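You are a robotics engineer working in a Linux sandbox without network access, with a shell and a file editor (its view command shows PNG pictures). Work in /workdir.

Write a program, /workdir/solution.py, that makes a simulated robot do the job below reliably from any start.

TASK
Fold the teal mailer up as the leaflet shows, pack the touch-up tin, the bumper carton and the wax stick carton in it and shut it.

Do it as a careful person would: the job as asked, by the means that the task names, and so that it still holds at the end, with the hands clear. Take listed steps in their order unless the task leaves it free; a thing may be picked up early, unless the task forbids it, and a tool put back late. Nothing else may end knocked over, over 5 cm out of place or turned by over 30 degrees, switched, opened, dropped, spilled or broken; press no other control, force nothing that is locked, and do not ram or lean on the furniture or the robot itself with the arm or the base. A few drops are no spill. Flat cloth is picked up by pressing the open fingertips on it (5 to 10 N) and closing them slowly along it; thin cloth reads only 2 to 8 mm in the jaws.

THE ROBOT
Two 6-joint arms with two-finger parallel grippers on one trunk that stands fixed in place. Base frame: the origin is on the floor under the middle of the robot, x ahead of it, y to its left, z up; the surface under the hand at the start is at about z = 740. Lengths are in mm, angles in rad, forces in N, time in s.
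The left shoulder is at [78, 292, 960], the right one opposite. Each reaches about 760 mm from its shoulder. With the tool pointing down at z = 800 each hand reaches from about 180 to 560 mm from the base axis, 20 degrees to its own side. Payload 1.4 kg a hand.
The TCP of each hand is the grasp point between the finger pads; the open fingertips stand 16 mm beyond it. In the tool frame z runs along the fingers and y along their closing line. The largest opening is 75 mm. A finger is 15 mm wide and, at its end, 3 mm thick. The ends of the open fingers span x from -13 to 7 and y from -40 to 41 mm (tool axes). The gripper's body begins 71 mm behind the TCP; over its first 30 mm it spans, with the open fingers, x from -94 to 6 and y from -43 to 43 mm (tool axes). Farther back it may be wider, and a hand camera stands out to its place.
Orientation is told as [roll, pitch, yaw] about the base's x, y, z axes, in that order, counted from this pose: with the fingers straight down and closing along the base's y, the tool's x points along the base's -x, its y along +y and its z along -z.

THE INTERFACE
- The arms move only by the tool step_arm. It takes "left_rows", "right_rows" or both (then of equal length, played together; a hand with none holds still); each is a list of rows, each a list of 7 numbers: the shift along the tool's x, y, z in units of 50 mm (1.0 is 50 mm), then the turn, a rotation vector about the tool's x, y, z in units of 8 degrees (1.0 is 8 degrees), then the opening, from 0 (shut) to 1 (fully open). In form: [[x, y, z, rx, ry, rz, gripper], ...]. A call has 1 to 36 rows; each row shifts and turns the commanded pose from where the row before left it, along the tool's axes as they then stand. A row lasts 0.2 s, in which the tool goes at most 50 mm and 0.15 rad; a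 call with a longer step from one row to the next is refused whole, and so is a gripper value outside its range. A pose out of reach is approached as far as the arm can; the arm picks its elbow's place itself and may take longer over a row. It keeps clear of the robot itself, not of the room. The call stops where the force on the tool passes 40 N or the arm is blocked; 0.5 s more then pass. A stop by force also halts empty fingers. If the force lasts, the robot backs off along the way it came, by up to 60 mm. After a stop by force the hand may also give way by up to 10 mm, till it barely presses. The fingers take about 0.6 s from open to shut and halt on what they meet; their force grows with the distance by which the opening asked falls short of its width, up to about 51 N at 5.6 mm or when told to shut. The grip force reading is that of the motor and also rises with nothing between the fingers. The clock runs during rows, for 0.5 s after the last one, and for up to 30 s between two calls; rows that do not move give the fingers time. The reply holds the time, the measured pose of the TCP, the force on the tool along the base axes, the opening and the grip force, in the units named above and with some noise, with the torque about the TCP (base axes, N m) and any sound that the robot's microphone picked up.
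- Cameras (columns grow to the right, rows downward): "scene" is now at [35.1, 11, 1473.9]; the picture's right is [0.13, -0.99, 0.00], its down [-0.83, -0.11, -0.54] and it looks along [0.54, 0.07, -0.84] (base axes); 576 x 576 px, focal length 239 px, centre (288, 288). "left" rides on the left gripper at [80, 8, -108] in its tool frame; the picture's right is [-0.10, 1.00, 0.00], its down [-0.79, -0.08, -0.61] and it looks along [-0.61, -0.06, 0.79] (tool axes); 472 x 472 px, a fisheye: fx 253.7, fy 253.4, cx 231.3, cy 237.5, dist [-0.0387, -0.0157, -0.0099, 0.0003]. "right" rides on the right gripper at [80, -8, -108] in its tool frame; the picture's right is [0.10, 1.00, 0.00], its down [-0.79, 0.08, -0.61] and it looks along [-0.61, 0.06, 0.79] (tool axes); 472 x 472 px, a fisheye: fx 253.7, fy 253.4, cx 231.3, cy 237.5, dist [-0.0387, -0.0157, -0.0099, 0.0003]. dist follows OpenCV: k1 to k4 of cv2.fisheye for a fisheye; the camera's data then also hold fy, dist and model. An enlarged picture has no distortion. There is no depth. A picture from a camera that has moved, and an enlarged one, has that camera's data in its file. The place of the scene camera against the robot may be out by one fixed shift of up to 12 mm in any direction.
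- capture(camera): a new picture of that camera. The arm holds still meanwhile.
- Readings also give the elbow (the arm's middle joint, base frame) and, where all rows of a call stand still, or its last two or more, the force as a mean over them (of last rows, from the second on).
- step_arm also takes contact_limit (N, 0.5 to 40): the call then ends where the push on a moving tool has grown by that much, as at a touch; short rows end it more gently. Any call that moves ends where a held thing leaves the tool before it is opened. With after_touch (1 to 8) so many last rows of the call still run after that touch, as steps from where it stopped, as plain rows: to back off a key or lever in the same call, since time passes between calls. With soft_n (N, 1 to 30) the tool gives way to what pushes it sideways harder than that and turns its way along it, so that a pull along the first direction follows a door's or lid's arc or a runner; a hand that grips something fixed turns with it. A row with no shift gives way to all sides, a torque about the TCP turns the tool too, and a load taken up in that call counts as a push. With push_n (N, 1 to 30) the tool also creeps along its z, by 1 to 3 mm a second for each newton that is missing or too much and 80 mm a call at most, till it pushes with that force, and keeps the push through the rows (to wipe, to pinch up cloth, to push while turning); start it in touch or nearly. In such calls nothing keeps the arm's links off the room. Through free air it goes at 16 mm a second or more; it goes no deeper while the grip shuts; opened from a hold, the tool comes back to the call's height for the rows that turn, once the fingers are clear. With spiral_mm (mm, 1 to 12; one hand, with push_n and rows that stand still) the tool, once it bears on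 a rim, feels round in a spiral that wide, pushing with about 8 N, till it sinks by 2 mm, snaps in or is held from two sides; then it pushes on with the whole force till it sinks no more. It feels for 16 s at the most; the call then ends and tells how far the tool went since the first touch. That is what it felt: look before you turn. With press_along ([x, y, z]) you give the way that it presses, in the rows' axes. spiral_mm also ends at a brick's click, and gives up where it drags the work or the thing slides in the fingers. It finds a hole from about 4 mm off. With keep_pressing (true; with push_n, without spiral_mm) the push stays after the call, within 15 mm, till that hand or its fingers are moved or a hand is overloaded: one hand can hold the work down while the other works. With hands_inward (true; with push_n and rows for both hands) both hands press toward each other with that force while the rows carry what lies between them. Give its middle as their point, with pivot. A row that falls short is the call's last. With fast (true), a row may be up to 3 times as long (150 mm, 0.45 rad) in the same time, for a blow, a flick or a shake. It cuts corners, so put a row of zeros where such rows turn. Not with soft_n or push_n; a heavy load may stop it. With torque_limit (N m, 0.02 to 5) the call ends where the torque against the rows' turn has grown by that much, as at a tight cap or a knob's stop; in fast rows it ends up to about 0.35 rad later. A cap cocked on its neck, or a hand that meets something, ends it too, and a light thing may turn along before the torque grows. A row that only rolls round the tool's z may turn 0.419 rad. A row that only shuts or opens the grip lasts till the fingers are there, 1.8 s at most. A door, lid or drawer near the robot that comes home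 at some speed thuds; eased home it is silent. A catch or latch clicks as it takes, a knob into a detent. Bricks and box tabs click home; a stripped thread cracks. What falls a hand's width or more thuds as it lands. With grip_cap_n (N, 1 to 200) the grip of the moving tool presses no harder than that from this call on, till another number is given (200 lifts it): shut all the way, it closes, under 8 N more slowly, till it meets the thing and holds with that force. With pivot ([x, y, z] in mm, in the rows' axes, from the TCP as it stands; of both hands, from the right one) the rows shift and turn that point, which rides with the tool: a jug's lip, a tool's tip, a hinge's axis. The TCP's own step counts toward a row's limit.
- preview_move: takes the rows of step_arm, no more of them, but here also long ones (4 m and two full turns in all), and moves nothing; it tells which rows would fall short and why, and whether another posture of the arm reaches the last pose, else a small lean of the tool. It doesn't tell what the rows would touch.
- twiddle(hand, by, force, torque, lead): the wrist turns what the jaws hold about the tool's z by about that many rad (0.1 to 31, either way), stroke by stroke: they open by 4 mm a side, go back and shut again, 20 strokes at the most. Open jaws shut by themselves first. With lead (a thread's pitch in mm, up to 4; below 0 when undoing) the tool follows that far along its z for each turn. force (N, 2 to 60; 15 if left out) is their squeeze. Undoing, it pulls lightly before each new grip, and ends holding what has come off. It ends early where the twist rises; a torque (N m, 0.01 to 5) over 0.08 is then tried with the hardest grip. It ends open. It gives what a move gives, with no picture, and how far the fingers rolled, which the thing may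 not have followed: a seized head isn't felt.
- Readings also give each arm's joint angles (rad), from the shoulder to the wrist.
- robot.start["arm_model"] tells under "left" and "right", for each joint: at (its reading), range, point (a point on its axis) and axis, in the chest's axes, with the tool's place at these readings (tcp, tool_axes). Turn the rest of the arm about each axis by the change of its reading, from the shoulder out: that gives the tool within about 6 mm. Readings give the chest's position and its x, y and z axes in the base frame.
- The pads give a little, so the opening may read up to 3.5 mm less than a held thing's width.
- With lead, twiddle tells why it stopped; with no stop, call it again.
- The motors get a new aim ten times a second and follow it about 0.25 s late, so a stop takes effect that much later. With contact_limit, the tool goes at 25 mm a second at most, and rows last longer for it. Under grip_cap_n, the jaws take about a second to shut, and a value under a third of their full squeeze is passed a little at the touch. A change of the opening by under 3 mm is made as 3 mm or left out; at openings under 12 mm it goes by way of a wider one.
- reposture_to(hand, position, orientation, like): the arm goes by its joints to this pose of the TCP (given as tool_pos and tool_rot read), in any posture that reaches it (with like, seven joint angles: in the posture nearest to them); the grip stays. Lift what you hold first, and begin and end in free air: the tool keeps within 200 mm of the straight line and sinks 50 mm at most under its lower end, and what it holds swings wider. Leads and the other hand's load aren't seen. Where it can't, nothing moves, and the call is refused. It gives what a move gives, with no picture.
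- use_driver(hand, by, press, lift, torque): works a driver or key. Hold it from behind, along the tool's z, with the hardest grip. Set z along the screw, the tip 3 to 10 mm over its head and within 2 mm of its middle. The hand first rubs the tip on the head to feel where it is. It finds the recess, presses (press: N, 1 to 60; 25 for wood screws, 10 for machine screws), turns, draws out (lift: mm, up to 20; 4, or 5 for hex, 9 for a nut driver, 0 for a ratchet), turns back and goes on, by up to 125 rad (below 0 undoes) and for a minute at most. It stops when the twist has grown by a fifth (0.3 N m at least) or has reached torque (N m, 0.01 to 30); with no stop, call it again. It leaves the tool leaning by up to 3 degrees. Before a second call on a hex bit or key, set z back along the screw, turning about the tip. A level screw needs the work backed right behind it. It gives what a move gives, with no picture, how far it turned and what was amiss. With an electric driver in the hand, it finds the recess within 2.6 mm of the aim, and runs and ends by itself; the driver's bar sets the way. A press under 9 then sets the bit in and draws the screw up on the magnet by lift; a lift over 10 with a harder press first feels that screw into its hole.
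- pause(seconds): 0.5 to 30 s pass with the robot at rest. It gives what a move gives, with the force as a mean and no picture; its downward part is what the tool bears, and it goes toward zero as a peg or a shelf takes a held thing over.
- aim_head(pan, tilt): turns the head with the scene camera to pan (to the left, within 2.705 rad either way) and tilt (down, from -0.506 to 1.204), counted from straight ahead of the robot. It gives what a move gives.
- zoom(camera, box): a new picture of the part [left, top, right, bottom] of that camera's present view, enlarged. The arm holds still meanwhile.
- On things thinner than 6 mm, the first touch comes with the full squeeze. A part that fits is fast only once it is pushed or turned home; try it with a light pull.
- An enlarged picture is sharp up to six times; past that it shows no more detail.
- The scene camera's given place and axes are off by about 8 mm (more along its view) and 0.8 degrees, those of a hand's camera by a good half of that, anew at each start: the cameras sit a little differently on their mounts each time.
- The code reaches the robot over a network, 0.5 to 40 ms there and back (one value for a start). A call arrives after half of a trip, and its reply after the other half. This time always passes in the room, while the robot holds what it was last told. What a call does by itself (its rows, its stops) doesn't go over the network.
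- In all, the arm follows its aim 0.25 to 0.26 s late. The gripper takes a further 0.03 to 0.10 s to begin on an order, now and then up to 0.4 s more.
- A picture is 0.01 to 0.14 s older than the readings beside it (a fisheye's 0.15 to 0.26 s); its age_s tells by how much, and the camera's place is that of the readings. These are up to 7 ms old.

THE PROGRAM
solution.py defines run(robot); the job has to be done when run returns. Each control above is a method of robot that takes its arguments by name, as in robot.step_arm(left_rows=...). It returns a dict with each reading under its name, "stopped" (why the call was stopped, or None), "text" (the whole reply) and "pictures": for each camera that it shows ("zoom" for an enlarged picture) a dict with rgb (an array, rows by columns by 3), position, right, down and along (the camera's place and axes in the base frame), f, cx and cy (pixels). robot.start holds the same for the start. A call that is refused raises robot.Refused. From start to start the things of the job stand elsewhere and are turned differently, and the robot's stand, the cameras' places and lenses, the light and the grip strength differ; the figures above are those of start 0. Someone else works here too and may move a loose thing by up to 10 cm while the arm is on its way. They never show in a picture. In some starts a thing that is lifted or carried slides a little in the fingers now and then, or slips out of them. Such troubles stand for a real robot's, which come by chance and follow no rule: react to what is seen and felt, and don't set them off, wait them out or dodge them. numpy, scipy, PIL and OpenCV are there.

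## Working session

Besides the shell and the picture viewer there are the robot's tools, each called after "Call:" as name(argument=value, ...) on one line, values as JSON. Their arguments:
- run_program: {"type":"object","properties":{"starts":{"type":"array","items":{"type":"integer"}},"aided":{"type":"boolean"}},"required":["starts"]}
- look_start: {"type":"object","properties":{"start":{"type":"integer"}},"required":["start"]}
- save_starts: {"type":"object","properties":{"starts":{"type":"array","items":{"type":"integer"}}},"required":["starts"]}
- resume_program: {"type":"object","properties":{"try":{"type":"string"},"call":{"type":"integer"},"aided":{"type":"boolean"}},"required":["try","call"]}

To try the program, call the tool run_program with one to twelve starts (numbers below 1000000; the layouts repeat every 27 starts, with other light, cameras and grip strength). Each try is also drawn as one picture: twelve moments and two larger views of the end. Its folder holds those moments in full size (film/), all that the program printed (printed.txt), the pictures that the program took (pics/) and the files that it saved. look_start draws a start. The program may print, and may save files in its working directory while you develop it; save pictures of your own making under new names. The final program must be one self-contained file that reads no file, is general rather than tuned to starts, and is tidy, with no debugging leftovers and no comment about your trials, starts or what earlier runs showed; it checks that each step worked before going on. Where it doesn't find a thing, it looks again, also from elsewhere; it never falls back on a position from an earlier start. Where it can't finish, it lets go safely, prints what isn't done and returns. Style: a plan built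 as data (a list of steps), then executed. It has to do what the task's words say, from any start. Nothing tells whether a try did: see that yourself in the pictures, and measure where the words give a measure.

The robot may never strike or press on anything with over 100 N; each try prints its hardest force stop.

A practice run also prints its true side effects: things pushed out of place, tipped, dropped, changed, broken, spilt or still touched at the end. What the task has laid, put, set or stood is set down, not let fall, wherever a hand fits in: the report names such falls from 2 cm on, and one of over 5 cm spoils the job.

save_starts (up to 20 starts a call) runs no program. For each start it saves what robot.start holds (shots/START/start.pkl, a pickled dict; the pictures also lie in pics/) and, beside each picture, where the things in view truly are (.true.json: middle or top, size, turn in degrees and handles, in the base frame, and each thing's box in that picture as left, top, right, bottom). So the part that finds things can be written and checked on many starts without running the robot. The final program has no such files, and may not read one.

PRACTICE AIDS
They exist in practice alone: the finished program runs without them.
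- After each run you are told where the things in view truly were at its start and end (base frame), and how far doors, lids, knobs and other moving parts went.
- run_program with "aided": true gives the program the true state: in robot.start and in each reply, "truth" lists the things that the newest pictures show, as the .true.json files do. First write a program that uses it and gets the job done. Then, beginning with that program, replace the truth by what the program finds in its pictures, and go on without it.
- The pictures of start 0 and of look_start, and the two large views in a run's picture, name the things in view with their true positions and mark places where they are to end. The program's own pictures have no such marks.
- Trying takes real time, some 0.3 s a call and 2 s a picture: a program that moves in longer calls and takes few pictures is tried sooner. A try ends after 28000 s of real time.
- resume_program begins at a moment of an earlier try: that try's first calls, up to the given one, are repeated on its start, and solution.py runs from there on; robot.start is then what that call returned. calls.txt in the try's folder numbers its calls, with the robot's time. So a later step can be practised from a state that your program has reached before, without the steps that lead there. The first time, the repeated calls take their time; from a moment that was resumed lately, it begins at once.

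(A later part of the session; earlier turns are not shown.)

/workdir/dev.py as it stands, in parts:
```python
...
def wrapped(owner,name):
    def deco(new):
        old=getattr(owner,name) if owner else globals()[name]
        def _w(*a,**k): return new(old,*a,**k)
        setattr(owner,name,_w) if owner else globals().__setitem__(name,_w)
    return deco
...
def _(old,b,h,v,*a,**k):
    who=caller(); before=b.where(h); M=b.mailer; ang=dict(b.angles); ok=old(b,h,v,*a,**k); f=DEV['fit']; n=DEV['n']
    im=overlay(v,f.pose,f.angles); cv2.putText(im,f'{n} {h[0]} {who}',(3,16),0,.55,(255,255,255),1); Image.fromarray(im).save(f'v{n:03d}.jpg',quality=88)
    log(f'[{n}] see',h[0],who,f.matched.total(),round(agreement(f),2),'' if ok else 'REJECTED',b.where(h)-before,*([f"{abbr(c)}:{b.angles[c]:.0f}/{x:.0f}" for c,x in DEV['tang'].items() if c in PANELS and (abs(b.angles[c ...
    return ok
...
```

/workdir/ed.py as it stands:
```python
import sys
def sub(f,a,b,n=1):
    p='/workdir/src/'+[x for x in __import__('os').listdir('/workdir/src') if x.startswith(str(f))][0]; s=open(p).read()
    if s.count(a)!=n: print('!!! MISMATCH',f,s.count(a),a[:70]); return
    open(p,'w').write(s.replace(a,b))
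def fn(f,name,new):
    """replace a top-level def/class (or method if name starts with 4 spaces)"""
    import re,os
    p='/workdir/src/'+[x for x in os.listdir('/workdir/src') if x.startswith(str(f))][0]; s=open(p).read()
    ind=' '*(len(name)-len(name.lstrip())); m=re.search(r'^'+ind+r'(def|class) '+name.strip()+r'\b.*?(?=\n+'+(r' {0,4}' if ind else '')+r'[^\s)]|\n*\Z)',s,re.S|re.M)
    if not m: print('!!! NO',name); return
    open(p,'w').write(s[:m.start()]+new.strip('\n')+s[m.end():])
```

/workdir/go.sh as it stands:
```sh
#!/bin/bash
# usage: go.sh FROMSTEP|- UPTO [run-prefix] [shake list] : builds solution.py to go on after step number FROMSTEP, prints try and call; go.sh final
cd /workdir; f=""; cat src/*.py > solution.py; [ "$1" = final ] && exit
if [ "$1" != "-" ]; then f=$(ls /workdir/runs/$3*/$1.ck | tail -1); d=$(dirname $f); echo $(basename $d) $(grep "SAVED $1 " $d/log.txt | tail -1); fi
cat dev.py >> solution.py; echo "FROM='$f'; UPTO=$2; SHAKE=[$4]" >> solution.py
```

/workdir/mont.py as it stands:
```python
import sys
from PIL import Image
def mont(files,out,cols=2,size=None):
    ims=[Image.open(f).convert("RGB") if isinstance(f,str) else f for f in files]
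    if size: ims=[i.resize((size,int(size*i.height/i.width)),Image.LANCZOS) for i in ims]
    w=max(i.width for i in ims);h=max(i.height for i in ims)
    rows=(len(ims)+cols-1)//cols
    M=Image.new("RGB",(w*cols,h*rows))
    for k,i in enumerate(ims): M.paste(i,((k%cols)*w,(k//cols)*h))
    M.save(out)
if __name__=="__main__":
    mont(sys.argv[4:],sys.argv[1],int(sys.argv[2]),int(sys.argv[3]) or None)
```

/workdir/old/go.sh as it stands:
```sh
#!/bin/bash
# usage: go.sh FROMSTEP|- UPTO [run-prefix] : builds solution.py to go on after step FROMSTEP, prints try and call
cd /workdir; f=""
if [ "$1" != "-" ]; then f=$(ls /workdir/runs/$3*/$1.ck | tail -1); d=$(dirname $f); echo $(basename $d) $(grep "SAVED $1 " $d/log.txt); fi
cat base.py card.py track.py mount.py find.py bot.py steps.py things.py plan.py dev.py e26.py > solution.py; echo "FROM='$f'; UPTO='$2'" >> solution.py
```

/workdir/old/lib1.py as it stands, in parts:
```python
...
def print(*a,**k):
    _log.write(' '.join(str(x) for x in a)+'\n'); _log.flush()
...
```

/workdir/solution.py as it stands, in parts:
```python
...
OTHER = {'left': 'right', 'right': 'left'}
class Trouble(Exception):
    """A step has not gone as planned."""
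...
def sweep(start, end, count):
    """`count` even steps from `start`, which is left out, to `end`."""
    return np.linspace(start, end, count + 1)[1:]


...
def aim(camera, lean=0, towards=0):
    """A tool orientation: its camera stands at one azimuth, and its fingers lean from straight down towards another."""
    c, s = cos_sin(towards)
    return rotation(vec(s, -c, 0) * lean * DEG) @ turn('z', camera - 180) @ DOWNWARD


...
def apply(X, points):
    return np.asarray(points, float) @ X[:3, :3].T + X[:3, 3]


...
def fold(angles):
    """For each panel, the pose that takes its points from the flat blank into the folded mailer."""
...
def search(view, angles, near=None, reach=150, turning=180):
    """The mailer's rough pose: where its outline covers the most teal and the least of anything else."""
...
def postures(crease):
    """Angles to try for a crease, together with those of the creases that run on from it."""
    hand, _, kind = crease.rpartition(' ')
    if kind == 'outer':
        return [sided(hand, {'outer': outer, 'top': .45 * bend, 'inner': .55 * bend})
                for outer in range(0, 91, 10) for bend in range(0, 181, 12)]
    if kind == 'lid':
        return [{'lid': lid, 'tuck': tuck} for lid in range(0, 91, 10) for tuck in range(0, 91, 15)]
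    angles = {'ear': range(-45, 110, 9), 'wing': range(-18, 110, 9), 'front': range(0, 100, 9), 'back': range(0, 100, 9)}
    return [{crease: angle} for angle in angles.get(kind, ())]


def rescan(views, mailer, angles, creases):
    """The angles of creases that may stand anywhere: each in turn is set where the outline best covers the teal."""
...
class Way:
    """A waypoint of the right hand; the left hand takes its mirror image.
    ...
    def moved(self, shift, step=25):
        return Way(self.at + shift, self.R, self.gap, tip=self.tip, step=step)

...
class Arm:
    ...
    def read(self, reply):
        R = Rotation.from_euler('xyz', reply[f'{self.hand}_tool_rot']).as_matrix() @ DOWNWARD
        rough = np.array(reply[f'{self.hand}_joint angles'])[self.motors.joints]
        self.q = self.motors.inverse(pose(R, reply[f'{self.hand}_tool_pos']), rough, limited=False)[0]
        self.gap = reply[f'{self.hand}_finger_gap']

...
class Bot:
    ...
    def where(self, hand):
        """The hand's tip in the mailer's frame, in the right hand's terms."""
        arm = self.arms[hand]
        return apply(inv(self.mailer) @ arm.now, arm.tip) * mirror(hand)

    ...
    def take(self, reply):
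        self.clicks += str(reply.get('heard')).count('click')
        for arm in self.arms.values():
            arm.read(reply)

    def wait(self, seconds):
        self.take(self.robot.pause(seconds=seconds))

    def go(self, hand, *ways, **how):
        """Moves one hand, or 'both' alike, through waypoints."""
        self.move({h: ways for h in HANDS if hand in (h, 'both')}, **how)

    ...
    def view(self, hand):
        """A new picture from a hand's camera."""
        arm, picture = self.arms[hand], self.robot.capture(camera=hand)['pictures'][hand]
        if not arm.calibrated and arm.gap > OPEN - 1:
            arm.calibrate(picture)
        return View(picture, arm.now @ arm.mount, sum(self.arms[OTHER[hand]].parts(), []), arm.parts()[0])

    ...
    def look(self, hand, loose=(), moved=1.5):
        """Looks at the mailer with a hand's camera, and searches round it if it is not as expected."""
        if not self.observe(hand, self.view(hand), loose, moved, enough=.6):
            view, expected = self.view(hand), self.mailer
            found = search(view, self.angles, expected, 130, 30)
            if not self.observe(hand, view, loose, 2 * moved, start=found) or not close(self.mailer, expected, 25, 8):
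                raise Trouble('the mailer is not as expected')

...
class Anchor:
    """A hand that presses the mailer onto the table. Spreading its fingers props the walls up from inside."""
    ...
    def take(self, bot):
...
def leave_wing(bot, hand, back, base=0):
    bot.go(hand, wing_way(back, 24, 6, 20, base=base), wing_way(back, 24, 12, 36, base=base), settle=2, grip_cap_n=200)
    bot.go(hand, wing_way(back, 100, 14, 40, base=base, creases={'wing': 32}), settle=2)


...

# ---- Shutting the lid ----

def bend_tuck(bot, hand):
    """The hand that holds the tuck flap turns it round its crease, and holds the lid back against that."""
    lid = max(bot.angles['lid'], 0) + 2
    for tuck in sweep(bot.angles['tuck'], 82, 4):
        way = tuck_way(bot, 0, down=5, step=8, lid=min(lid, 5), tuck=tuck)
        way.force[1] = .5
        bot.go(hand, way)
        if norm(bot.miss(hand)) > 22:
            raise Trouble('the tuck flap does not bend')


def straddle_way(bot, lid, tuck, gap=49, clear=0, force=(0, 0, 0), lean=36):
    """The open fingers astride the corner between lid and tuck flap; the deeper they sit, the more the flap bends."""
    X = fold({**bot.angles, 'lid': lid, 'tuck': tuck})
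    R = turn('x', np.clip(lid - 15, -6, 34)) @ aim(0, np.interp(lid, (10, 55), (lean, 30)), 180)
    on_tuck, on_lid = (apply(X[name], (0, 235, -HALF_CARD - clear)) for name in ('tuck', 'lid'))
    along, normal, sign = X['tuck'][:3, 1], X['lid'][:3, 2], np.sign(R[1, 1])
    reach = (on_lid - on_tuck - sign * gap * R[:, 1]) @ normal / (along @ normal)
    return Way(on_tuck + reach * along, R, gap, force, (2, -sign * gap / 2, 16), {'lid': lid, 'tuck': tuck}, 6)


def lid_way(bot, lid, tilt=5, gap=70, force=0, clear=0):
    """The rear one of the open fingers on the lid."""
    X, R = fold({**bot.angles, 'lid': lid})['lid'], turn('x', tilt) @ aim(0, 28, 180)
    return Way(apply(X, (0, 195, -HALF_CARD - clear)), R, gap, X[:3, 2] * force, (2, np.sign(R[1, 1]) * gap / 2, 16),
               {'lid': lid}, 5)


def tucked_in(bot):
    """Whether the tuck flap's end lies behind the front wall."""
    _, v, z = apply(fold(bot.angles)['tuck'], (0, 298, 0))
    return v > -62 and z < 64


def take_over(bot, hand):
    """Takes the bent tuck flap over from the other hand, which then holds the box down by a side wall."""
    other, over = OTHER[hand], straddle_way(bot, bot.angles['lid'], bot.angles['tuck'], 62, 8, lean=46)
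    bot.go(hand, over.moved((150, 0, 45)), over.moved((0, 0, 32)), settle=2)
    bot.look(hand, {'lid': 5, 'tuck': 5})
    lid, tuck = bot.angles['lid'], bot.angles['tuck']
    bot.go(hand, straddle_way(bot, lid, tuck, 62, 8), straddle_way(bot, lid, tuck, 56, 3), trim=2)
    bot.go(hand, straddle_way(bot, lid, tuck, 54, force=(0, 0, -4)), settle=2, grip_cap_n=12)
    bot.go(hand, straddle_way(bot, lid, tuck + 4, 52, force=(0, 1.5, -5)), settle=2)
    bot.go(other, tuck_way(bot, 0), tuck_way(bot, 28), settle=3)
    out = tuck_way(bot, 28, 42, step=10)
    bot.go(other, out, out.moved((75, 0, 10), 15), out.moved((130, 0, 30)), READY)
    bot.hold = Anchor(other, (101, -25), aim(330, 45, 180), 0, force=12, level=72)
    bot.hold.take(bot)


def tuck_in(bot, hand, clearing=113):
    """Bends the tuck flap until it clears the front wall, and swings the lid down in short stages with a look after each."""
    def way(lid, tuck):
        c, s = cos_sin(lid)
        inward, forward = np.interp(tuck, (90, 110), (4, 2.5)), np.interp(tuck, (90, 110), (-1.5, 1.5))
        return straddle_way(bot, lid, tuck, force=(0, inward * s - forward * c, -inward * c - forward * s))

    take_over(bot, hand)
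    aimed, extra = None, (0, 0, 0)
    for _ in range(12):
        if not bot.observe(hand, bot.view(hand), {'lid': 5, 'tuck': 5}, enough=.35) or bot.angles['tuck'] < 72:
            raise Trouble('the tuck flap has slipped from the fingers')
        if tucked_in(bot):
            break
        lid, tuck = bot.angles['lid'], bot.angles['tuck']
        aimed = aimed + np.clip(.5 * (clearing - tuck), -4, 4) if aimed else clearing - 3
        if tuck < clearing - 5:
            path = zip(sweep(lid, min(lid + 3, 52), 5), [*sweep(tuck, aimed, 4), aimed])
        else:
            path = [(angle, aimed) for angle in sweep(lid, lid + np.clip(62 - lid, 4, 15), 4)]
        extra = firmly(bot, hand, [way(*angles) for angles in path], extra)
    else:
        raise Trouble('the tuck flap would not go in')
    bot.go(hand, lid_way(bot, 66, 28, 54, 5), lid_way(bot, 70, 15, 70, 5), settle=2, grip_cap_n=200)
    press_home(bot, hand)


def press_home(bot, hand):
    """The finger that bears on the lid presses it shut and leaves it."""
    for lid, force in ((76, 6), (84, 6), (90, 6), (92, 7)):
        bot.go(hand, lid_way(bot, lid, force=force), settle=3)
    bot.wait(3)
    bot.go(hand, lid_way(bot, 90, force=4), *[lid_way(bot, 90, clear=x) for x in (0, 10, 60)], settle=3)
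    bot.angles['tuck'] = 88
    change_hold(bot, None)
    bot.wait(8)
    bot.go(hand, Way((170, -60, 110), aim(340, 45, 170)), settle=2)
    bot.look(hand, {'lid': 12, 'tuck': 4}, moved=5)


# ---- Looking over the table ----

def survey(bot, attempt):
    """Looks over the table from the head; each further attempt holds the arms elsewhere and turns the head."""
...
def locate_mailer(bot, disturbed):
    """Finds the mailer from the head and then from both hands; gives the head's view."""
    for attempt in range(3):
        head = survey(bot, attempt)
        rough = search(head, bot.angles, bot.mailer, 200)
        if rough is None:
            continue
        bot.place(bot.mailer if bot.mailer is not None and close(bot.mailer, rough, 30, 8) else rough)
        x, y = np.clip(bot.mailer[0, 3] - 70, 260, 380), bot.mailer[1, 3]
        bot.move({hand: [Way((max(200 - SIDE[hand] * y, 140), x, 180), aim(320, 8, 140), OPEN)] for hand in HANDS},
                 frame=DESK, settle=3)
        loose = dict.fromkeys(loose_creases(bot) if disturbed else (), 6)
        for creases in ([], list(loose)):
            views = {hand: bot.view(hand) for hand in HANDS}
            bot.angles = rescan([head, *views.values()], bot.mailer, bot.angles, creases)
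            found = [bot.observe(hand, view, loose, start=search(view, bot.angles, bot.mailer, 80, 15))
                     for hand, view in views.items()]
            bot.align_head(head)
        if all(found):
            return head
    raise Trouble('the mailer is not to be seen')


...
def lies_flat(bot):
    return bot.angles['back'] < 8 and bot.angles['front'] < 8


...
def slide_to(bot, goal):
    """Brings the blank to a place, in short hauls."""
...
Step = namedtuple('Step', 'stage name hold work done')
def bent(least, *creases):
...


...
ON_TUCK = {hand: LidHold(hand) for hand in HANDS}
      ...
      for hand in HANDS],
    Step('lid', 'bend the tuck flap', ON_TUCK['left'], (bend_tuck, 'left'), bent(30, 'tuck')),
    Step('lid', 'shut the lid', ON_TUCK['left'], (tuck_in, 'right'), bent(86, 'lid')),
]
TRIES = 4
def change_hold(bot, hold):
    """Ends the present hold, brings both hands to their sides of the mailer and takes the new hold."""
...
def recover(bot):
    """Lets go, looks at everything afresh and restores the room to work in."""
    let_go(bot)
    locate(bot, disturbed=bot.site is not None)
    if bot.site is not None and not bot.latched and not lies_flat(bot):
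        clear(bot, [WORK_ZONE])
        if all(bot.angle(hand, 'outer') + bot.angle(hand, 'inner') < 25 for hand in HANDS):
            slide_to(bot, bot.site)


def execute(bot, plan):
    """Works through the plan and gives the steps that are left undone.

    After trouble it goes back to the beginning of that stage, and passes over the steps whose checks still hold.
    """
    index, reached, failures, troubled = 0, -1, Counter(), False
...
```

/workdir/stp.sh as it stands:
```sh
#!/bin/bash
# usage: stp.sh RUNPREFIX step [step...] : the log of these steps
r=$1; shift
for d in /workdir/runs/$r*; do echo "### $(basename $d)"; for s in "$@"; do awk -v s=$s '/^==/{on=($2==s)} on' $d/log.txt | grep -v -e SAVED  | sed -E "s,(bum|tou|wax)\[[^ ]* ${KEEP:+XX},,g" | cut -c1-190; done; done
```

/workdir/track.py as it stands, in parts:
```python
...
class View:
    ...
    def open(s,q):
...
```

```bash
cd /workdir; ./stp.sh 112 27 | tail -32
```

```text
[589] see r tuck_in:10 135 0.92  [ 1.1  1.3 -0.2] back:89/91 lid:26/26 tuck:113/115
[590] tuck_in:20 m[410,-5]-90 | r [2,-28,130] e[2,1,0] g50
[591] tuck_in:20 lid=29 | r [1,-31,125] e[1,1,1] g50
[592] tuck_in:20 lid=33 | r [1,-35,119] e[1,1,1] g50
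[593] tuck_in:20 lid=39 tuck=113 | r [2,-40,111] e[2,-2,-1] g50
[594] see r tuck_in:10 125 0.88  [ 0.1  0.5 -0.1] back:89/91 lid:39/39 tuck:112/113
[595] tuck_in:20 lid=41 tuck=114 | r [1,-40,109] e[1,-1,0] g48
[596] tuck_in:20 lid=45 | r [1,-43,102] e[1,-2,0] g48
[597] tuck_in:20 lid=48 | r [1,-45,96] e[1,-1,0] g48
[598] tuck_in:20 lid=52 | r [0,-45,91] e[0,-1,1] g48
[599] see r tuck_in:10 94 0.44  [0.5 0.8 1.2] back:89/91 lid:53/52 tuck:113/115
[600] tuck_in:20 lid=53 | r [0,-45,90] e[0,0,1] g48
[601] tuck_in:20 lid=54 | r [0,-45,88] e[0,0,2] g48
[602] tuck_in:20 lid=57 | r [-1,-46,84] e[-1,0,1] g48
[603] tuck_in:20 lid=59 | r [-1,-46,81] e[-1,0,1] g48
[604] see r tuck_in:10 122 0.5  [-0.5 -0.   1.8] back:89/91 lid:59/60 tuck:114/115
[605] tuck_in:20  | r [-1,-45,83] e[-1,1,1] g48
[606] tuck_in:20  | r [-1,-45,82] e[-1,1,1] g48
[607] tuck_in:20 lid=61 | r [-1,-47,81] e[-1,0,1] g48
[608] tuck_in:20 lid=64 tuck=112 | r [-1,-48,78] e[-1,-1,-1] g48
[609] see r tuck_in:10 109 0.37  [-0.5 -0.1  0.3] back:89/91 lid:66/64 tuck:111/112
[610] tuck_in:23 lid=74 m[409,-5]-91 tuck=102 | r [-1,-9,92] e[-1,-2,-4] g70
[611] press_home:3 lid=86 m[401,-9]-92 tuck=94 | r [4,-20,79] e[4,-11,-11] g70
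[612] press_home:3 lid=91 tuck=88 | r [2,-22,72] e[2,-10,-9] g70
[613] press_home:3  | r [2,-21,71] e[2,-9,-2] g70
[614] press_home:3  | r [2,-21,71] e[2,-9,0] g70
[616] press_home:5 | r [0,-11,132] e[0,0,-1] g70
[617] change_hold:3  | r [229,-27,190] e[-1,3,0] g70
[618] release:1 m[401,-11]-91 | l [166,-23,138] e[1,2,2] g0
[619] change_hold:6  | r [228,-30,192] e[-2,0,2] g70
[621] press_home:9  | r [168,-61,110] e[-2,-1,0] g70
[622] see r press_home:10 288 0.73  [-4.6  6.3 -0.9] back:89/91 lid:89/92 tuck:86/88
```

```bash
cd /workdir; d=runs/112_start47; python mont.py /tmp/a.png 3 472 $d/v599.jpg $d/v604.jpg $d/v609.jpg
```

```text
(no output)
```

View /tmp/a.png

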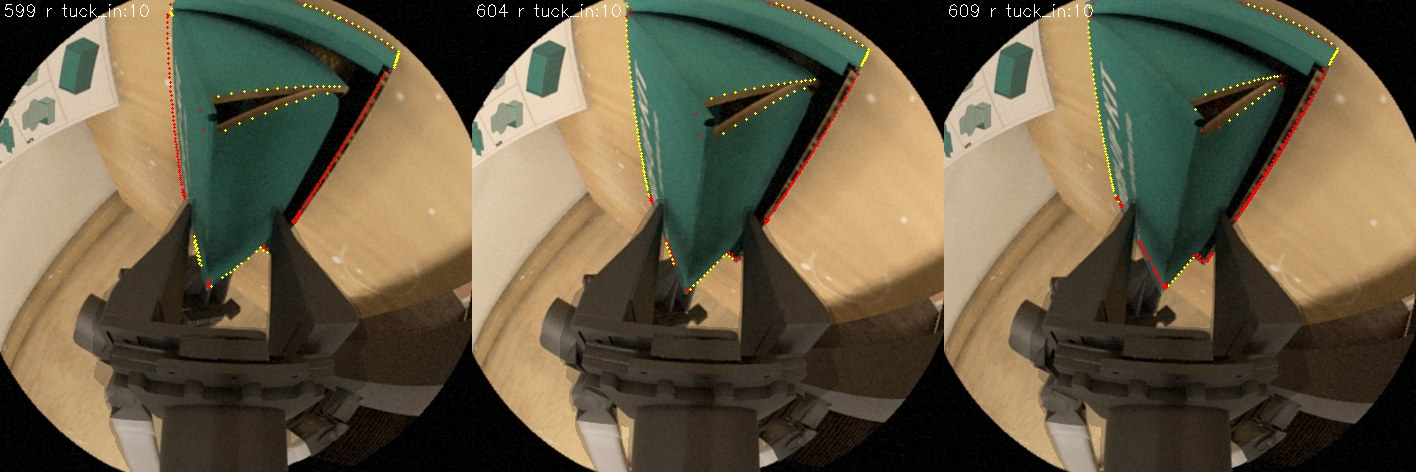

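```bash
cd /workdir; cat > /tmp/e.py <<'E'
from ed import *
sub(5,"enough=.35) or","enough=.25) or")
sub(5,'''# ---- Shutting the lid ----
''','''# ---- Shutting the lid ----

ON_CREST = Anchor('left', (101, -25), aim(330, 45, 180), 0, force=12, level=72)


def look_at_lid(bot, hand):
    """Looks at the lid and the tuck flap from the side, wherever they have sprung to."""
    bot.go(hand, Way((175, -45, 150), aim(340, 45, 170), 50), settle=2)
    bot.angles = rescan([bot.view(hand)], bot.mailer, bot.angles, ['lid'])
    bot.look(hand, {'lid': 6, 'tuck': 6}, moved=5)


def open_lid(bot, hand):
    """A shut finger pushes a half shut lid back by the end of the tuck flap, so that it rests upright."""
    def way(lid, clear=0, **more):
        edge, R = apply(fold({**bot.angles, 'lid': lid})['tuck'], (40, 298, 0)), aim(350, 42, 125)
        return Way(edge + (0, -6 - clear, 0) + 20 * R[:, 2], R, 0, **more)

    now = bot.angles['lid']
    bot.go(hand, way(now, 25).moved((110, -20, 30)), way(now, 25), way(now, 4, step=8))
    bot.go(hand, *[way(lid, force=(0, 1.5, 0), step=8) for lid in sweep(now, -22, 8)], settle=8)
    bot.go(hand, way(-5, step=8), way(15, 15, step=8), way(15, 15).moved((110, -20, 0)))
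    bot.angles['lid'] = 0
    look_at_lid(bot, hand)
''')
sub(5,'''    bot.hold = Anchor(other, (101, -25), aim(330, 45, 180), 0, force=12, level=72)
    bot.hold.take(bot)
''','''    bot.hold = ON_CREST
    bot.hold.take(bot)
''')
sub(5,'''    take_over(bot, hand)
    aimed''','''    bend_tuck(bot, OTHER[hand])
    take_over(bot, hand)
    aimed''')
sub(5,'''settle=2, grip_cap_n=200)
    press_home(bot, hand)
''','''settle=2, grip_cap_n=200)
    bot.angles['tuck'] = 106
''')
fn(5,'press_home','''
def press_home(bot, hand):
    """A finger presses the lid shut; then both hands leave the box, to see that it stays so."""
    now = bot.angles['lid']
    if bot.where(hand)[0] > 60:
        bot.go(hand, lid_way(bot, now, clear=50).moved((120, 0, 20)), lid_way(bot, now, clear=50).moved((0, 0, 0)),
               lid_way(bot, now, clear=5))
    for lid, force in ((max(now, 76), 5), (max(now, 84), 5), (90, 6), (92, 7)):
        bot.go(hand, lid_way(bot, lid, force=force), settle=3)
    bot.wait(3)
    bot.go(hand, lid_way(bot, 90, force=4), *[lid_way(bot, 90, clear=x) for x in (0, 10, 60)], settle=3)
    bot.angles['tuck'] = 88
    change_hold(bot, None)
    bot.wait(8)
    look_at_lid(bot, hand)
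''')
sub(3,"for lid in range(0, 91, 10) for tuck in range(0, 91, 15)]","for lid in range(0, 91, 10) for tuck in range(0, 121, 15)]")
sub(7,'''    Step('lid', 'bend the tuck flap', ON_TUCK['left'], (bend_tuck, 'left'), bent(30, 'tuck')),
    Step('lid', 'shut the lid', ON_TUCK['left'], (tuck_in, 'right'), bent(86, 'lid')),
''','''    Step('lid', 'bend the tuck flap and tuck it in', ON_TUCK['left'], (tuck_in, 'right'), tucked_in),
    Step('lid', 'press the lid shut', ON_CREST, (press_home, 'right'), bent(86, 'lid')),
''')
sub(7,'''            slide_to(bot, bot.site)
''','''            slide_to(bot, bot.site)
    if bot.angles['tuck'] > 15 or bot.angles['lid'] > 15 and len(bot.latched) == 2:
        change_hold(bot, None)
        look_at_lid(bot, 'right')
        if not tucked_in(bot) and (bot.angles['lid'] > 15 or bot.angles['lid'] + bot.angles['tuck'] > 80):
            change_hold(bot, ON_CREST)
            open_lid(bot, 'right')
''')
E
python /tmp/e.py; grep "SAVED 25" runs/106_start47/log.txt
sed -i "s/who.startswith(('tuck_in','take_over','press_home'))/who.startswith(('tuck_in','take_over','look_at'))/" dev.py
./go.sh 25 99 106_start47
cat >> solution.py <<'E'
_n=[0]
@wrapped(None,'tucked_in')
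def _(old,b):
    if sys._getframe(2).f_code.co_name=='tuck_in' and b.angles['lid']>45 and not _n[0]: _n[0]=1; raise Trouble('test')
    return old(b)
E
python - <<'E'
import pickle,re
s=open('/workdir/solution.py').read(); print(s[-400:])
E
```

```text
SAVED 25 550
106_start47 SAVED 25 550
DEV['tang'].items()) if k.split()[-1] in('lid','tuck','wing','top')])
    except Done: pass
    except Exception: log('CRASH',traceback.format_exc()[-900:])
FROM='/workdir/runs/106_start47/25.ck'; UPTO=99; SHAKE=[]
_n=[0]
@wrapped(None,'tucked_in')
def _(old,b):
    if sys._getframe(2).f_code.co_name=='tuck_in' and b.angles['lid']>45 and not _n[0]: _n[0]=1; raise Trouble('test')
    return old(b)
```

Call:
resume_program(try="106_start47", call=550, aided=true)

```text
start 47: the program ran to its end; ended at 1151 s after 103 calls; force stops 0; side effects: none; picture: runs/113_start47/film.png
truly, at the start (base frame, mm): teal mailer middle [279.0, -126.0, 741.0], turned -65.0 degrees; touch-up tin middle [456.0, 215.0, 751.0], turned -76.0 degrees; teal mailer inside top [283.0, -124.0, 743.0], turned -65.0 degrees; bumper carton middle [485.0, -425.0, 750.0], turned -151.0 degrees; wax stick carton middle [366.0, -481.0, 749.0], turned 103.0 degrees; teal mailer left back ear middle [308.0, 25.0, 741.0], turned to 0.0 degrees (shut 90.0, open 0.0); teal mailer left outer wall middle [221.0, -1.0, 741.0], turned to -0.0 degrees (shut 90.0, open 0.0); teal mailer left wall top middle [206.0, 34.0, 741.0], turned to 0.0 degrees (shut 90.0, open 0.0); teal mailer left inner wall middle [190.0, 67.0, 741.0], turned to 0.0 degrees (shut 90.0, open 0.0); teal mailer back wall middle [362.0, -88.0, 741.0], turned to -0.0 degrees (shut 90.0, open 0.0); teal mailer left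 lid wing middle [394.0, 56.0, 741.0], turned to 0.0 degrees (shut 90.0, open 0.0); teal mailer left front ear middle [145.0, -50.0, 741.0], turned to -0.0 degrees (shut 90.0, open 0.0); teal mailer lid middle [443.0, -50.0, 741.0], turned to -0.0 degrees (shut 90.0, open 0.0); teal mailer front wall middle [197.0, -164.0, 741.0], turned to 0.0 degrees (shut 90.0, open 0.0); teal mailer right inner wall middle [368.0, -320.0, 741.0], turned to 0.0 degrees (shut 90.0, open 0.0); teal mailer right wall top middle [353.0, -286.0, 741.0], turned to 0.0 degrees (shut 90.0, open 0.0)
truly, at the end (base frame, mm): teal mailer middle [511.0, 102.0, 741.0], turned -94.0 degrees; touch-up tin middle [512.0, 152.0, 754.0], turned -66.0 degrees; teal mailer inside top [515.0, 102.0, 743.0], turned -94.0 degrees; bumper carton middle [515.0, 90.0, 753.0], turned 176.0 degrees; wax stick carton middle [505.0, 36.0, 752.0], turned 177.0 degrees; teal mailer left wall top middle [518.0, 202.0, 811.0], turned to 80.5 degrees (shut 90.0, open 0.0); teal mailer left lid wing middle [526.0, 191.0, 848.0], turned to 96.1 degrees (shut 90.0, open 0.0); teal mailer left outer wall middle [518.0, 205.0, 776.0], turned to 89.7 degrees (shut 90.0, open 0.0); teal mailer left inner wall middle [517.0, 198.0, 778.0], turned to 98.8 degrees (shut 90.0, open 0.0); teal mailer tuck flap middle [488.0, 104.0, 906.0], turned to 68.5 degrees (shut 90.0, open 0.0); teal mailer front wall middle [454.0, 106.0, 776.0], turned to 89.6 degrees (shut 90.0, open 0.0)
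truly, parts that move: teal mailer left back ear turns from 90 (shut) to 0 (open) degrees: 0 at the start, -75.8 to 153.7 on the way, 89.5 at the end; teal mailer left outer wall turns from 90 (shut) to 0 (open) degrees: -0 at the start, -3 to 90.4 on the way, 89.7 at the end; teal mailer left wall top turns from 90 (shut) to 0 (open) degrees: 0 at the start, -0.9 to 99.3 on the way, 80.5 at the end; teal mailer left inner wall turns from 90 (shut) to 0 (open) degrees: 0 at the start, 0 to 110.2 on the way, 98.8 at the end; teal mailer back wall turns from 90 (shut) to 0 (open) degrees: -0 at the start, -0 to 161.7 on the way, 90.4 at the end; teal mailer left lid wing turns from 90 (shut) to 0 (open) degrees: 0 at the start, -0.1 to 168.1 on the way, 96.1 at the end; teal mailer left front ear turns from 90 (shut) to 0 (open) degrees: -0 at the start, -77.1 to 160.5 on the way, 89.5 at the end; teal mailer lid turns from 90 (shut) to 0 (open) degrees: -0 at the start, -5.6 to 51.6 on the way, 25.7 at the end
Trouble in the step "bend the tuck flap and tuck it in": test.
Trouble in the step "bend the tuck flap and tuck it in": a hand was held up.
Trouble in the step "bend the tuck flap and tuck it in": a hand was held up.
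Trouble in the step "bend the tuck flap and tuck it in": a hand was held up.
```

```bash
cd /workdir; awk '/TROUBLE/{on=1} on' runs/113*/log.txt | grep -v -e 'tuck_in:' | cut -c1-170 | head -90; tail -3 runs/113*/log.txt
```

```text
TROUBLE 26 test
RECOVER
[598] withdraw:6 lid=37 tuck=68 wax[409,-69,753]180 | r [2,375,110] e[-1,5,4] g75
[599] withdraw:8 bum[401,-22,753]176 lid=26 m[395,-11]-94 tou[400,41,754]-66 wax[391,-75,752]177 | r [57,317,186] e[0,1,1] g75
[600] withdraw:8  | l [186,364,139] e[1,1,0] g0
[601] let_go:14  | l [431,211,211] e[1,1,1] g0
[603] let_go:14  | r [430,211,211] e[0,1,1] g75
[605] survey:2  | l [431,211,211] e[1,1,1] g0 | r [429,210,212] e[-1,0,2] g75
[608] locate_mailer:9  | l [187,310,180] e[-1,0,0] g75 | r [211,310,180] e[-1,0,0] g75
[610] see l locate_mailer:15 123 0.71  [ 4.5  9.8 -0.4] lid:46/26 rw:91/99 tuck:112/68
[610] see r locate_mailer:15 154 0.77  [ 3.3 -0.8 -0.9] lid:44/26 rw:91/99 tuck:115/68
rescan lid:44>40/26 tuck:115>114/68 rw:91>91/99
[612] see l locate_mailer:15 119 0.7  [ 2.  -0.6 -0.1] lid:43/26 rw:87/99 tuck:111/68
[612] see r locate_mailer:15 151 0.78  [ 2.3  0.2 -0.8] lid:44/26 rw:87/99 tuck:114/68
!! 613  right hand out of reach, approached as far as the arm can:row 13 (row 13: the arm would meet the other arm; short by 12.0 mm and 0.087 rad)
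[613] look_at_lid:2 bum[426,9,753]175 lid=28 m[421,20]-94 tou[426,71,754]-67 tuck=74 wax[416,-44,752]176 | r [-38,13,168] e[0,0,0] g64
RECOVER
[614] withdraw:6  | l [185,311,180] e[0,0,0] g75
[615] withdraw:8  | l [197,300,289] e[-1,0,0] g75
[616] withdraw:6 bum[428,12,753]175 m[423,22]-94 tou[427,73,754]-67 wax[417,-42,752]176 | r [51,365,169] e[1,-1,0] g75
!! 617  right hand out of reach, approached as far as the arm can:row 5 (row 5: the arm would meet the other arm; short by 3.0 mm and 0.0 rad)
[617] withdraw:8 lid=26 tuck=68 | r [36,353,201] e[0,0,0] g75
[618] let_go:14  | l [431,210,209] e[1,0,-1] g75
[620] let_go:14  | r [429,208,209] e[-1,-2,-1] g75
[622] survey:2  | l [431,211,210] e[1,1,0] g75 | r [429,209,209] e[-1,-1,-1] g75
[625] locate_mailer:9  | l [224,340,179] e[0,-2,-1] g75 | r [174,344,180] e[-2,2,0] g75
[627] see l locate_mailer:15 131 0.78  [ 0.3 -0.5  0. ] lid:47/26 rw:83/99 tuck:108/68
[627] see r locate_mailer:15 165 0.7  [ 1.9  0.8 -0. ] lid:54/26 rw:83/99 tuck:108/68
rescan lid:54>43/26 tuck:108>111/68 rw:83>83/99
[629] see l locate_mailer:15 126 0.75  [ 1.3 -0.7 -0.1] lid:46/26 rw:82/99 tuck:109/68
[629] see r locate_mailer:15 165 0.72  [ 1.2  0.4 -0.1] lid:53/26 rw:82/99 tuck:114/68
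!! 630  right hand out of reach, approached as far as the arm can:row 14 (row 14: the arm would meet the other arm; short by 7.0 mm and 0.052 rad)
[630] look_at_lid:2 bum[473,62,753]175 lid=28 m[468,74]-95 tou[473,124,754]-67 tuck=77 wax[462,10,752]175 | r [-14,-4,165] e[0,0,0] g64
RECOVER
!! 631  left hand out of reach, approached as far as the arm can:row 1 (row 1: the arm would meet the other arm; short by 5.0 mm and 0.017 rad)
[631] withdraw:6  | l [222,342,180] e[0,0,0] g75
!! 632  right hand out of reach, approached as far as the arm can:row 1 (row 1: the arm would meet the other arm; short by 11.0 mm and 0.052 rad)
[632] withdraw:6 bum[474,64,753]174 m[470,76]-95 tou[474,126,754]-68 tuck=78 wax[463,11,752]175 | r [-8,411,166] e[0,0,0] g75
[633] let_go:14  | l [431,209,210] e[1,-1,0] g75
[635] let_go:14 bum[476,55,753]176 m[471,67]-93 tou[473,117,754]-66 tuck=68 wax[467,1,752]177 | r [430,210,211] e[0,0,1] g75
[637] survey:2  | l [430,210,210] e[0,0,0] g75 | r [430,210,211] e[0,0,1] g75
[640] locate_mailer:9 lid=25 | l [271,380,179] e[-1,0,-1] g75 | r [139,379,180] e[-1,-1,0] g75
[642] see l locate_mailer:15 126 0.73  [-3.3 -2.5 -0.1] lid:50/25 rw:78/98 tuck:107/68
[642] see r locate_mailer:15 126 0.64  [0.1 0.8 0.1] lid:47/25 rw:78/98 tuck:109/68
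rescan lid:47>47/25 tuck:109>109/68 rw:78>78/98
[644] see l locate_mailer:15 129 0.76  [ 0.5  0.2 -0.1] lid:48/25 rw:78/98 tuck:107/68
[644] see r locate_mailer:15 129 0.67  [ 3.3 -1.2 -1.5] lid:44/25 rw:78/98 tuck:115/68
!! 645  right hand out of reach, approached as far as the arm can:row 21 (row 21: the arm would meet the other arm; short by 6.0 mm and 0.087 rad)
[645] look_at_lid:2 bum[514,92,753]175 lid=27 m[510,104]-94 tou[511,153,754]-67 tuck=74 wax[504,38,752]176 | r [2,10,157] e[0,0,0] g60
[646] withdraw:6  | l [272,379,178] e[0,-1,0] g75
!! 647  left hand out of reach, approached as far as the arm can:row 1 (row 1: the arm would meet the other arm; short by 21.0 mm and 0.035 rad)
[647] withdraw:8  | l [272,378,178] e[0,0,0] g75
!! 648  the right forearm leant on something, up to 5 N:
[648] withdraw:6 bum[515,90,753]176 m[511,102]-94 tou[512,152,754]-66 tuck=71 wax[505,36,752]177 | r [-63,446,159] e[5,-3,1] g75
[649] withdraw:8 lid=26 tuck=68 | r [-109,378,230] e[6,-5,-2] g75
[650] let_go:14  | l [430,209,209] e[0,-1,-1] g75
[652] let_go:14  | r [430,209,210] e[0,-1,0] g75
FINAL UNDONE bend the tuck flap and tuck it in lid~44 lt=80 lw=96 lid=26 rt=80 rw=98 tuck=68
[650] let_go:14  | l [430,209,209] e[0,-1,-1] g75
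[652] let_go:14  | r [430,209,210] e[0,-1,0] g75
FINAL UNDONE bend the tuck flap and tuck it in lid~44 lt=80 lw=96 lid=26 rt=80 rw=98 tuck=68
```

```bash
cd /workdir; cat > /tmp/e.py <<'E'
from ed import *
sub(6,"search(head, bot.angles, bot.mailer, 200)","search(head, bot.angles, bot.mailer, 200, 180 if lies_flat(bot) else 60)")
E
python /tmp/e.py
cat > /tmp/t1.py <<'E'
_n=[0]
@wrapped(None,'tucked_in')
def _(old,b):
    if sys._getframe(2).f_code.co_name=='tuck_in' and b.angles['lid']>45 and not _n[0]: _n[0]=1; raise Trouble('test')
    return old(b)
E
./go.sh 25 99 106_start47; cat /tmp/t1.py >> solution.py
```

```text
106_start47 SAVED 25 550
```

Call:
resume_program(try="106_start47", call=550, aided=true)

```text
start 47: the program ran to its end; ended at 1316 s after 210 calls; force stops 0; side effects: none; picture: runs/114_start47/film.png
truly, at the start (base frame, mm): teal mailer middle [279.0, -126.0, 741.0], turned -65.0 degrees; touch-up tin middle [456.0, 215.0, 751.0], turned -76.0 degrees; teal mailer inside top [283.0, -124.0, 743.0], turned -65.0 degrees; bumper carton middle [485.0, -425.0, 750.0], turned -151.0 degrees; wax stick carton middle [366.0, -481.0, 749.0], turned 103.0 degrees; teal mailer left back ear middle [308.0, 25.0, 741.0], turned to 0.0 degrees (shut 90.0, open 0.0); teal mailer left outer wall middle [221.0, -1.0, 741.0], turned to -0.0 degrees (shut 90.0, open 0.0); teal mailer left wall top middle [206.0, 34.0, 741.0], turned to 0.0 degrees (shut 90.0, open 0.0); teal mailer left inner wall middle [190.0, 67.0, 741.0], turned to 0.0 degrees (shut 90.0, open 0.0); teal mailer back wall middle [362.0, -88.0, 741.0], turned to -0.0 degrees (shut 90.0, open 0.0); teal mailer left lid wing middle [394.0, 56.0, 741.0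], turned to 0.0 degrees (shut 90.0, open 0.0); teal mailer left front ear middle [145.0, -50.0, 741.0], turned to -0.0 degrees (shut 90.0, open 0.0); teal mailer lid middle [443.0, -50.0, 741.0], turned to -0.0 degrees (shut 90.0, open 0.0); teal mailer front wall middle [197.0, -164.0, 741.0], turned to 0.0 degrees (shut 90.0, open 0.0); teal mailer right inner wall middle [368.0, -320.0, 741.0], turned to 0.0 degrees (shut 90.0, open 0.0); teal mailer right wall top middle [353.0, -286.0, 741.0], turned to 0.0 degrees (shut 90.0, open 0.0)
truly, at the end (base frame, mm): teal mailer middle [413.0, -23.0, 741.0], turned -95.0 degrees; touch-up tin middle [419.0, 29.0, 754.0], turned -68.0 degrees; teal mailer inside top [417.0, -24.0, 743.0], turned -95.0 degrees; bumper carton middle [418.0, -34.0, 753.0], turned 174.0 degrees; wax stick carton middle [406.0, -87.0, 752.0], turned 175.0 degrees; teal mailer right wall top middle [403.0, -123.0, 811.0], turned to 80.6 degrees (shut 90.0, open 0.0); teal mailer right outer wall middle [403.0, -126.0, 776.0], turned to 89.7 degrees (shut 90.0, open 0.0); teal mailer right inner wall middle [404.0, -119.0, 778.0], turned to 98.7 degrees (shut 90.0, open 0.0); teal mailer right lid wing middle [406.0, -111.0, 783.0], turned to 98.5 degrees (shut 90.0, open 0.0); teal mailer left wall top middle [422.0, 76.0, 811.0], turned to 80.7 degrees (shut 90.0, open 0.0); teal mailer left outer wall middle [422.0, 80.0, 776.0], turned to 89.7 degrees (shut 90.0, open 0.0)
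truly, parts that move: teal mailer left back ear turns from 90 (shut) to 0 (open) degrees: 0 at the start, 0 to 0 on the way, 0 at the end; teal mailer left outer wall turns from 90 (shut) to 0 (open) degrees: -0 at the start, -0 to 90.3 on the way, 89.7 at the end; teal mailer left wall top turns from 90 (shut) to 0 (open) degrees: 0 at the start, 0 to 80.7 on the way, 80.7 at the end; teal mailer left inner wall turns from 90 (shut) to 0 (open) degrees: 0 at the start, 0 to 98.9 on the way, 98.6 at the end; teal mailer back wall turns from 90 (shut) to 0 (open) degrees: -0 at the start, -0 to 91.1 on the way, 91 at the end; teal mailer left lid wing turns from 90 (shut) to 0 (open) degrees: 0 at the start, 0 to 120.9 on the way, 96.5 at the end; teal mailer left front ear turns from 90 (shut) to 0 (open) degrees: -0 at the start, -0 to 89.5 on the way, 89.5 at the end; teal mailer lid turns from 90 (shut) to 0 (open) degrees: -0 at the start, -7.1 to 91.4 on the way, 91.3 at the end
Trouble in the step "bend the tuck flap and tuck it in": test.
Trouble in the step "bend the tuck flap and tuck it in": the tuck flap is not between the fingers.
```

```bash
cd /workdir; awk '/TROUBLE/{on=1} on' runs/114*/log.txt | grep -v -e 'tuck_in:' | sed -E "s,(bum|tou|wax)\[[^ ]* ,,g" | cut -c1-170 | head -90; tail -1 runs/114*/log.txt
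```

```text
TROUBLE 26 test
RECOVER
[593] withdraw:6 lid=32 m[412,-3]-91 tuck=68 | r [4,377,122] e[-1,4,3] g75
[594] withdraw:8 lid=20 m[396,-7]-93 | r [59,332,204] e[-3,1,1] g75
[595] withdraw:8  | l [188,362,140] e[1,0,1] g0
[596] let_go:14  | l [430,210,211] e[0,0,1] g0
[598] let_go:14  | r [430,211,211] e[0,1,1] g75
[600] survey:2  | l [429,210,211] e[-1,0,1] g0 | r [430,210,211] e[0,0,1] g75
[603] locate_mailer:9  | l [196,327,179] e[-1,0,-1] g75 | r [202,326,179] e[-1,-1,-1] g75
[605] see l locate_mailer:15 157 0.81  [2.9 8.3 0.5] tuck:114/68
[605] see r locate_mailer:15 170 0.89  [ 6.8 11.7  0.9] tuck:113/68
rescan lid:23>26/20 tuck:113>113/68
[607] see l locate_mailer:15 154 0.7  [ 1.7 -3.8 -0.1] tuck:115/68
[607] see r locate_mailer:15 173 0.9  [2.  2.6 0.9] tuck:115/68
[608] change_hold:6  | l [234,-29,188] e[4,1,-2] g75 | r [234,-28,188] e[4,2,-2] g75
[609] look_at_lid:2  | r [175,-46,149] e[0,-1,-1] g50
rescan lid:22>27/20
[611] see r look_at_lid:4 265 0.63  [ 0.1 -2.1  0.5] back:89/91 lid:27/20 tuck:113/68
[612] take:1  | l [165,-26,135] e[1,-1,0] g0
[613] see l take:2 177 0.61  [ 2.1 -3.8 -0.7] lid:26/20 tuck:112/68
[614] take:3  | l [119,-27,89] e[0,-2,-1] g0
[615] see l take:4 126 0.54  [ 1.9 -1.3 -0.2] lid:24/20 tuck:112/68
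[618] take:5  | l [104,-23,81] e[-2,2,1] g0
[619] take:9  | l [103,-28,70] e[2,-3,-4] g0
[620] open_lid:7 lid=17 | r [30,-29,113] e[-2,-1,1] g0
[621] open_lid:8 lid=11 m[404,-10]-90t14 tuck=56 | r [31,47,161] e[-1,4,4] g0
[622] open_lid:9 back=90 m[402,-10]-90 | r [143,-52,123] e[0,-2,-2] g0
[623] look_at_lid:2 lid=15 | r [175,-45,151] e[0,0,1] g50
rescan lid:0>13/15
[625] see r look_at_lid:4 247 0.68  [ -3.2 -10.2   0.3] back:89/90 lid:15/15 tuck:117/56
recovered tuck:117/56
== 26 bend the tuck flap and tuck it in
[626] change_hold:3  | r [230,-25,190] e[0,5,0] g50
[627] release:1 | l [165,-23,137] e[1,2,2] g0
[628] change_hold:6  | r [231,-29,191] e[1,1,1] g50
[629] take:1  | l [151,-71,169] e[1,-1,-1] g50
[630] see l take:2 290 0.77  [ 2.4 -5.6  0.2] lid:20/15 tuck:117/56
[635] take:3 m[413,-22]-95 | l [47,11,165] e[-2,-1,0] g14
[636] take:4  | l [46,11,167] e[-3,-1,2] g0
TROUBLE 26 the tuck flap is not between the fingers
RECOVER
[637] withdraw:6  | r [247,359,191] e[0,0,0] g75
[638] withdraw:8  | r [302,357,289] e[1,-1,3] g75
[639] withdraw:8  | l [102,334,188] e[0,-1,-2] g0
[640] let_go:14  | l [431,210,210] e[1,0,0] g0
[642] let_go:14  | r [429,208,209] e[-1,-2,-1] g75
[644] survey:2  | l [431,210,210] e[1,0,0] g0 | r [429,209,209] e[-1,-1,-1] g75
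[647] locate_mailer:9  | l [181,324,179] e[-2,-1,-1] g74 | r [217,325,180] e[-1,1,0] g75
[649] see l locate_mailer:15 169 0.89  [  6.9 -22.3   0.3] tuck:117/55
[649] see r locate_mailer:15 218 0.87  [ 7.6 10.2 -0. ] tuck:115/55
rescan lid:15>18/15 tuck:115>115/55
[651] see l locate_mailer:15 174 0.92  [ 1.7 -3.6 -0.3] tuck:116/55
[651] see r locate_mailer:15 219 0.87  [1.6 1.7 0.1] tuck:115/55
[652] look_at_lid:2  | r [175,-46,149] e[0,-1,-1] g50
rescan
[654] see r look_at_lid:4 236 0.58 REJECTED [0. 0. 0.] back:89/90 lid:15/15 tuck:115/55
[655] see r look_at_lid:4 246 0.6  [0.  0.5 0.2] back:89/90 lid:16/15 tuck:117/55
[656] take:1  | l [165,-25,134] e[0,0,-1] g0
[657] see l take:2 156 0.58 REJECTED [0. 0. 0.] tuck:117/55
[658] see l take:2 151 0.66  [ 3.4 -1.1  0.1] tuck:117/55
[659] take:3  | l [119,-28,88] e[0,-3,-2] g0
[660] see l take:4 184 0.65  [1.1 0.1 0.2] tuck:117/55
[663] take:5  | l [106,-25,79] e[1,0,0] g0
[664] take:9 lid=16 m[413,-24]-95 tuck=64 | l [105,-29,67] e[4,-4,-7] g0
[665] open_lid:7 lid=14 tuck=66 | r [30,-19,118] e[-3,-3,-1] g0
[666] open_lid:8 back=88 lid=-7 tuck=50 | r [31,47,156] e[-2,4,4] g0
[667] open_lid:9 back=89 lid=2 | r [142,-47,118] e[0,-1,-2] g0
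[668] look_at_lid:2  | r [175,-45,150] e[0,0,0] g50
rescan lid:0>10/2
[670] see r look_at_lid:4 249 0.78  [1.9 3.6 0.2] back:89/89 lid:4/2 tuck:52/50
recovered
== 26 bend the tuck flap and tuck it in
[671] change_hold:3 tuck=55 | r [229,-26,190] e[-1,4,0] g50
[672] release:1 | l [166,-23,136] e[1,2,1] g0
[673] take:1  | l [150,-70,170] e[0,0,0] g50
[674] see l take:2 324 0.91  [ 2.4 -3.7  0.4]
[678] take:3  | l [49,39,190] e[-1,0,1] g14
[679] take:4 tuck=56 | l [49,40,191] e[-1,0,3] g2
[680] take:7 | l [48,38,189] e[-2,-1,0] g2
[681] bend_tuck:6 lid=4 tuck=63 | l [49,34,185] e[-1,-2,-1] g2
[682] bend_tuck:6 tuck=70 | l [49,33,183] e[-1,-2,-1] g2
[683] bend_tuck:6 tuck=77 | l [50,33,182] e[0,-2,-1] g2
[684] bend_tuck:6 tuck=81 | l [49,32,180] e[0,-2,-1] g2
[685] take_over:3 | r [-2,-3,224] e[-2,-1,0] g60
[686] see r take_over:4 120 0.94  [ 5.7  1.9 -1.9] back:89/89 lid:5/4 tuck:80/81
[689] take_over:6  | r [-1,-2,189] e[-1,-1,-1] g56
[690] take_over:7 | r [0,-2,187] e[0,0,1] g54
[691] take_over:8  | r [2,1,184] e[2,1,2] g54
[692] take_over:9 lid=5 tuck=94 | l [50,33,182] e[0,-2,2] g28
[694] take_over:11 m[413,-23]-95 tuck=95 | l [230,-30,190] e[0,0,0] g28
FINAL ok lid~88 lt=81 lw=96 lid=91 rt=81 rw=98 tuck=88
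```

```bash
cd /workdir; cat > /tmp/e.py <<'E'
from ed import *
sub(3,"range(0, 121, 15)]","range(0, 91, 15)]")
sub(5,'''    bot.look(hand, {'lid': 6, 'tuck': 6}, moved=5)
''','''    if bot.angles['lid'] < 60:  # nothing holds the flap
        bot.angles['tuck'] = min(bot.angles['tuck'], 58)
    bot.look(hand, {'lid': 6, 'tuck': 10}, moved=5)
''')
E
python /tmp/e.py
./go.sh 25 99 106_start47; sed 's/>45/>57/' /tmp/t1.py >> solution.py
```

```text
106_start47 SAVED 25 550
```

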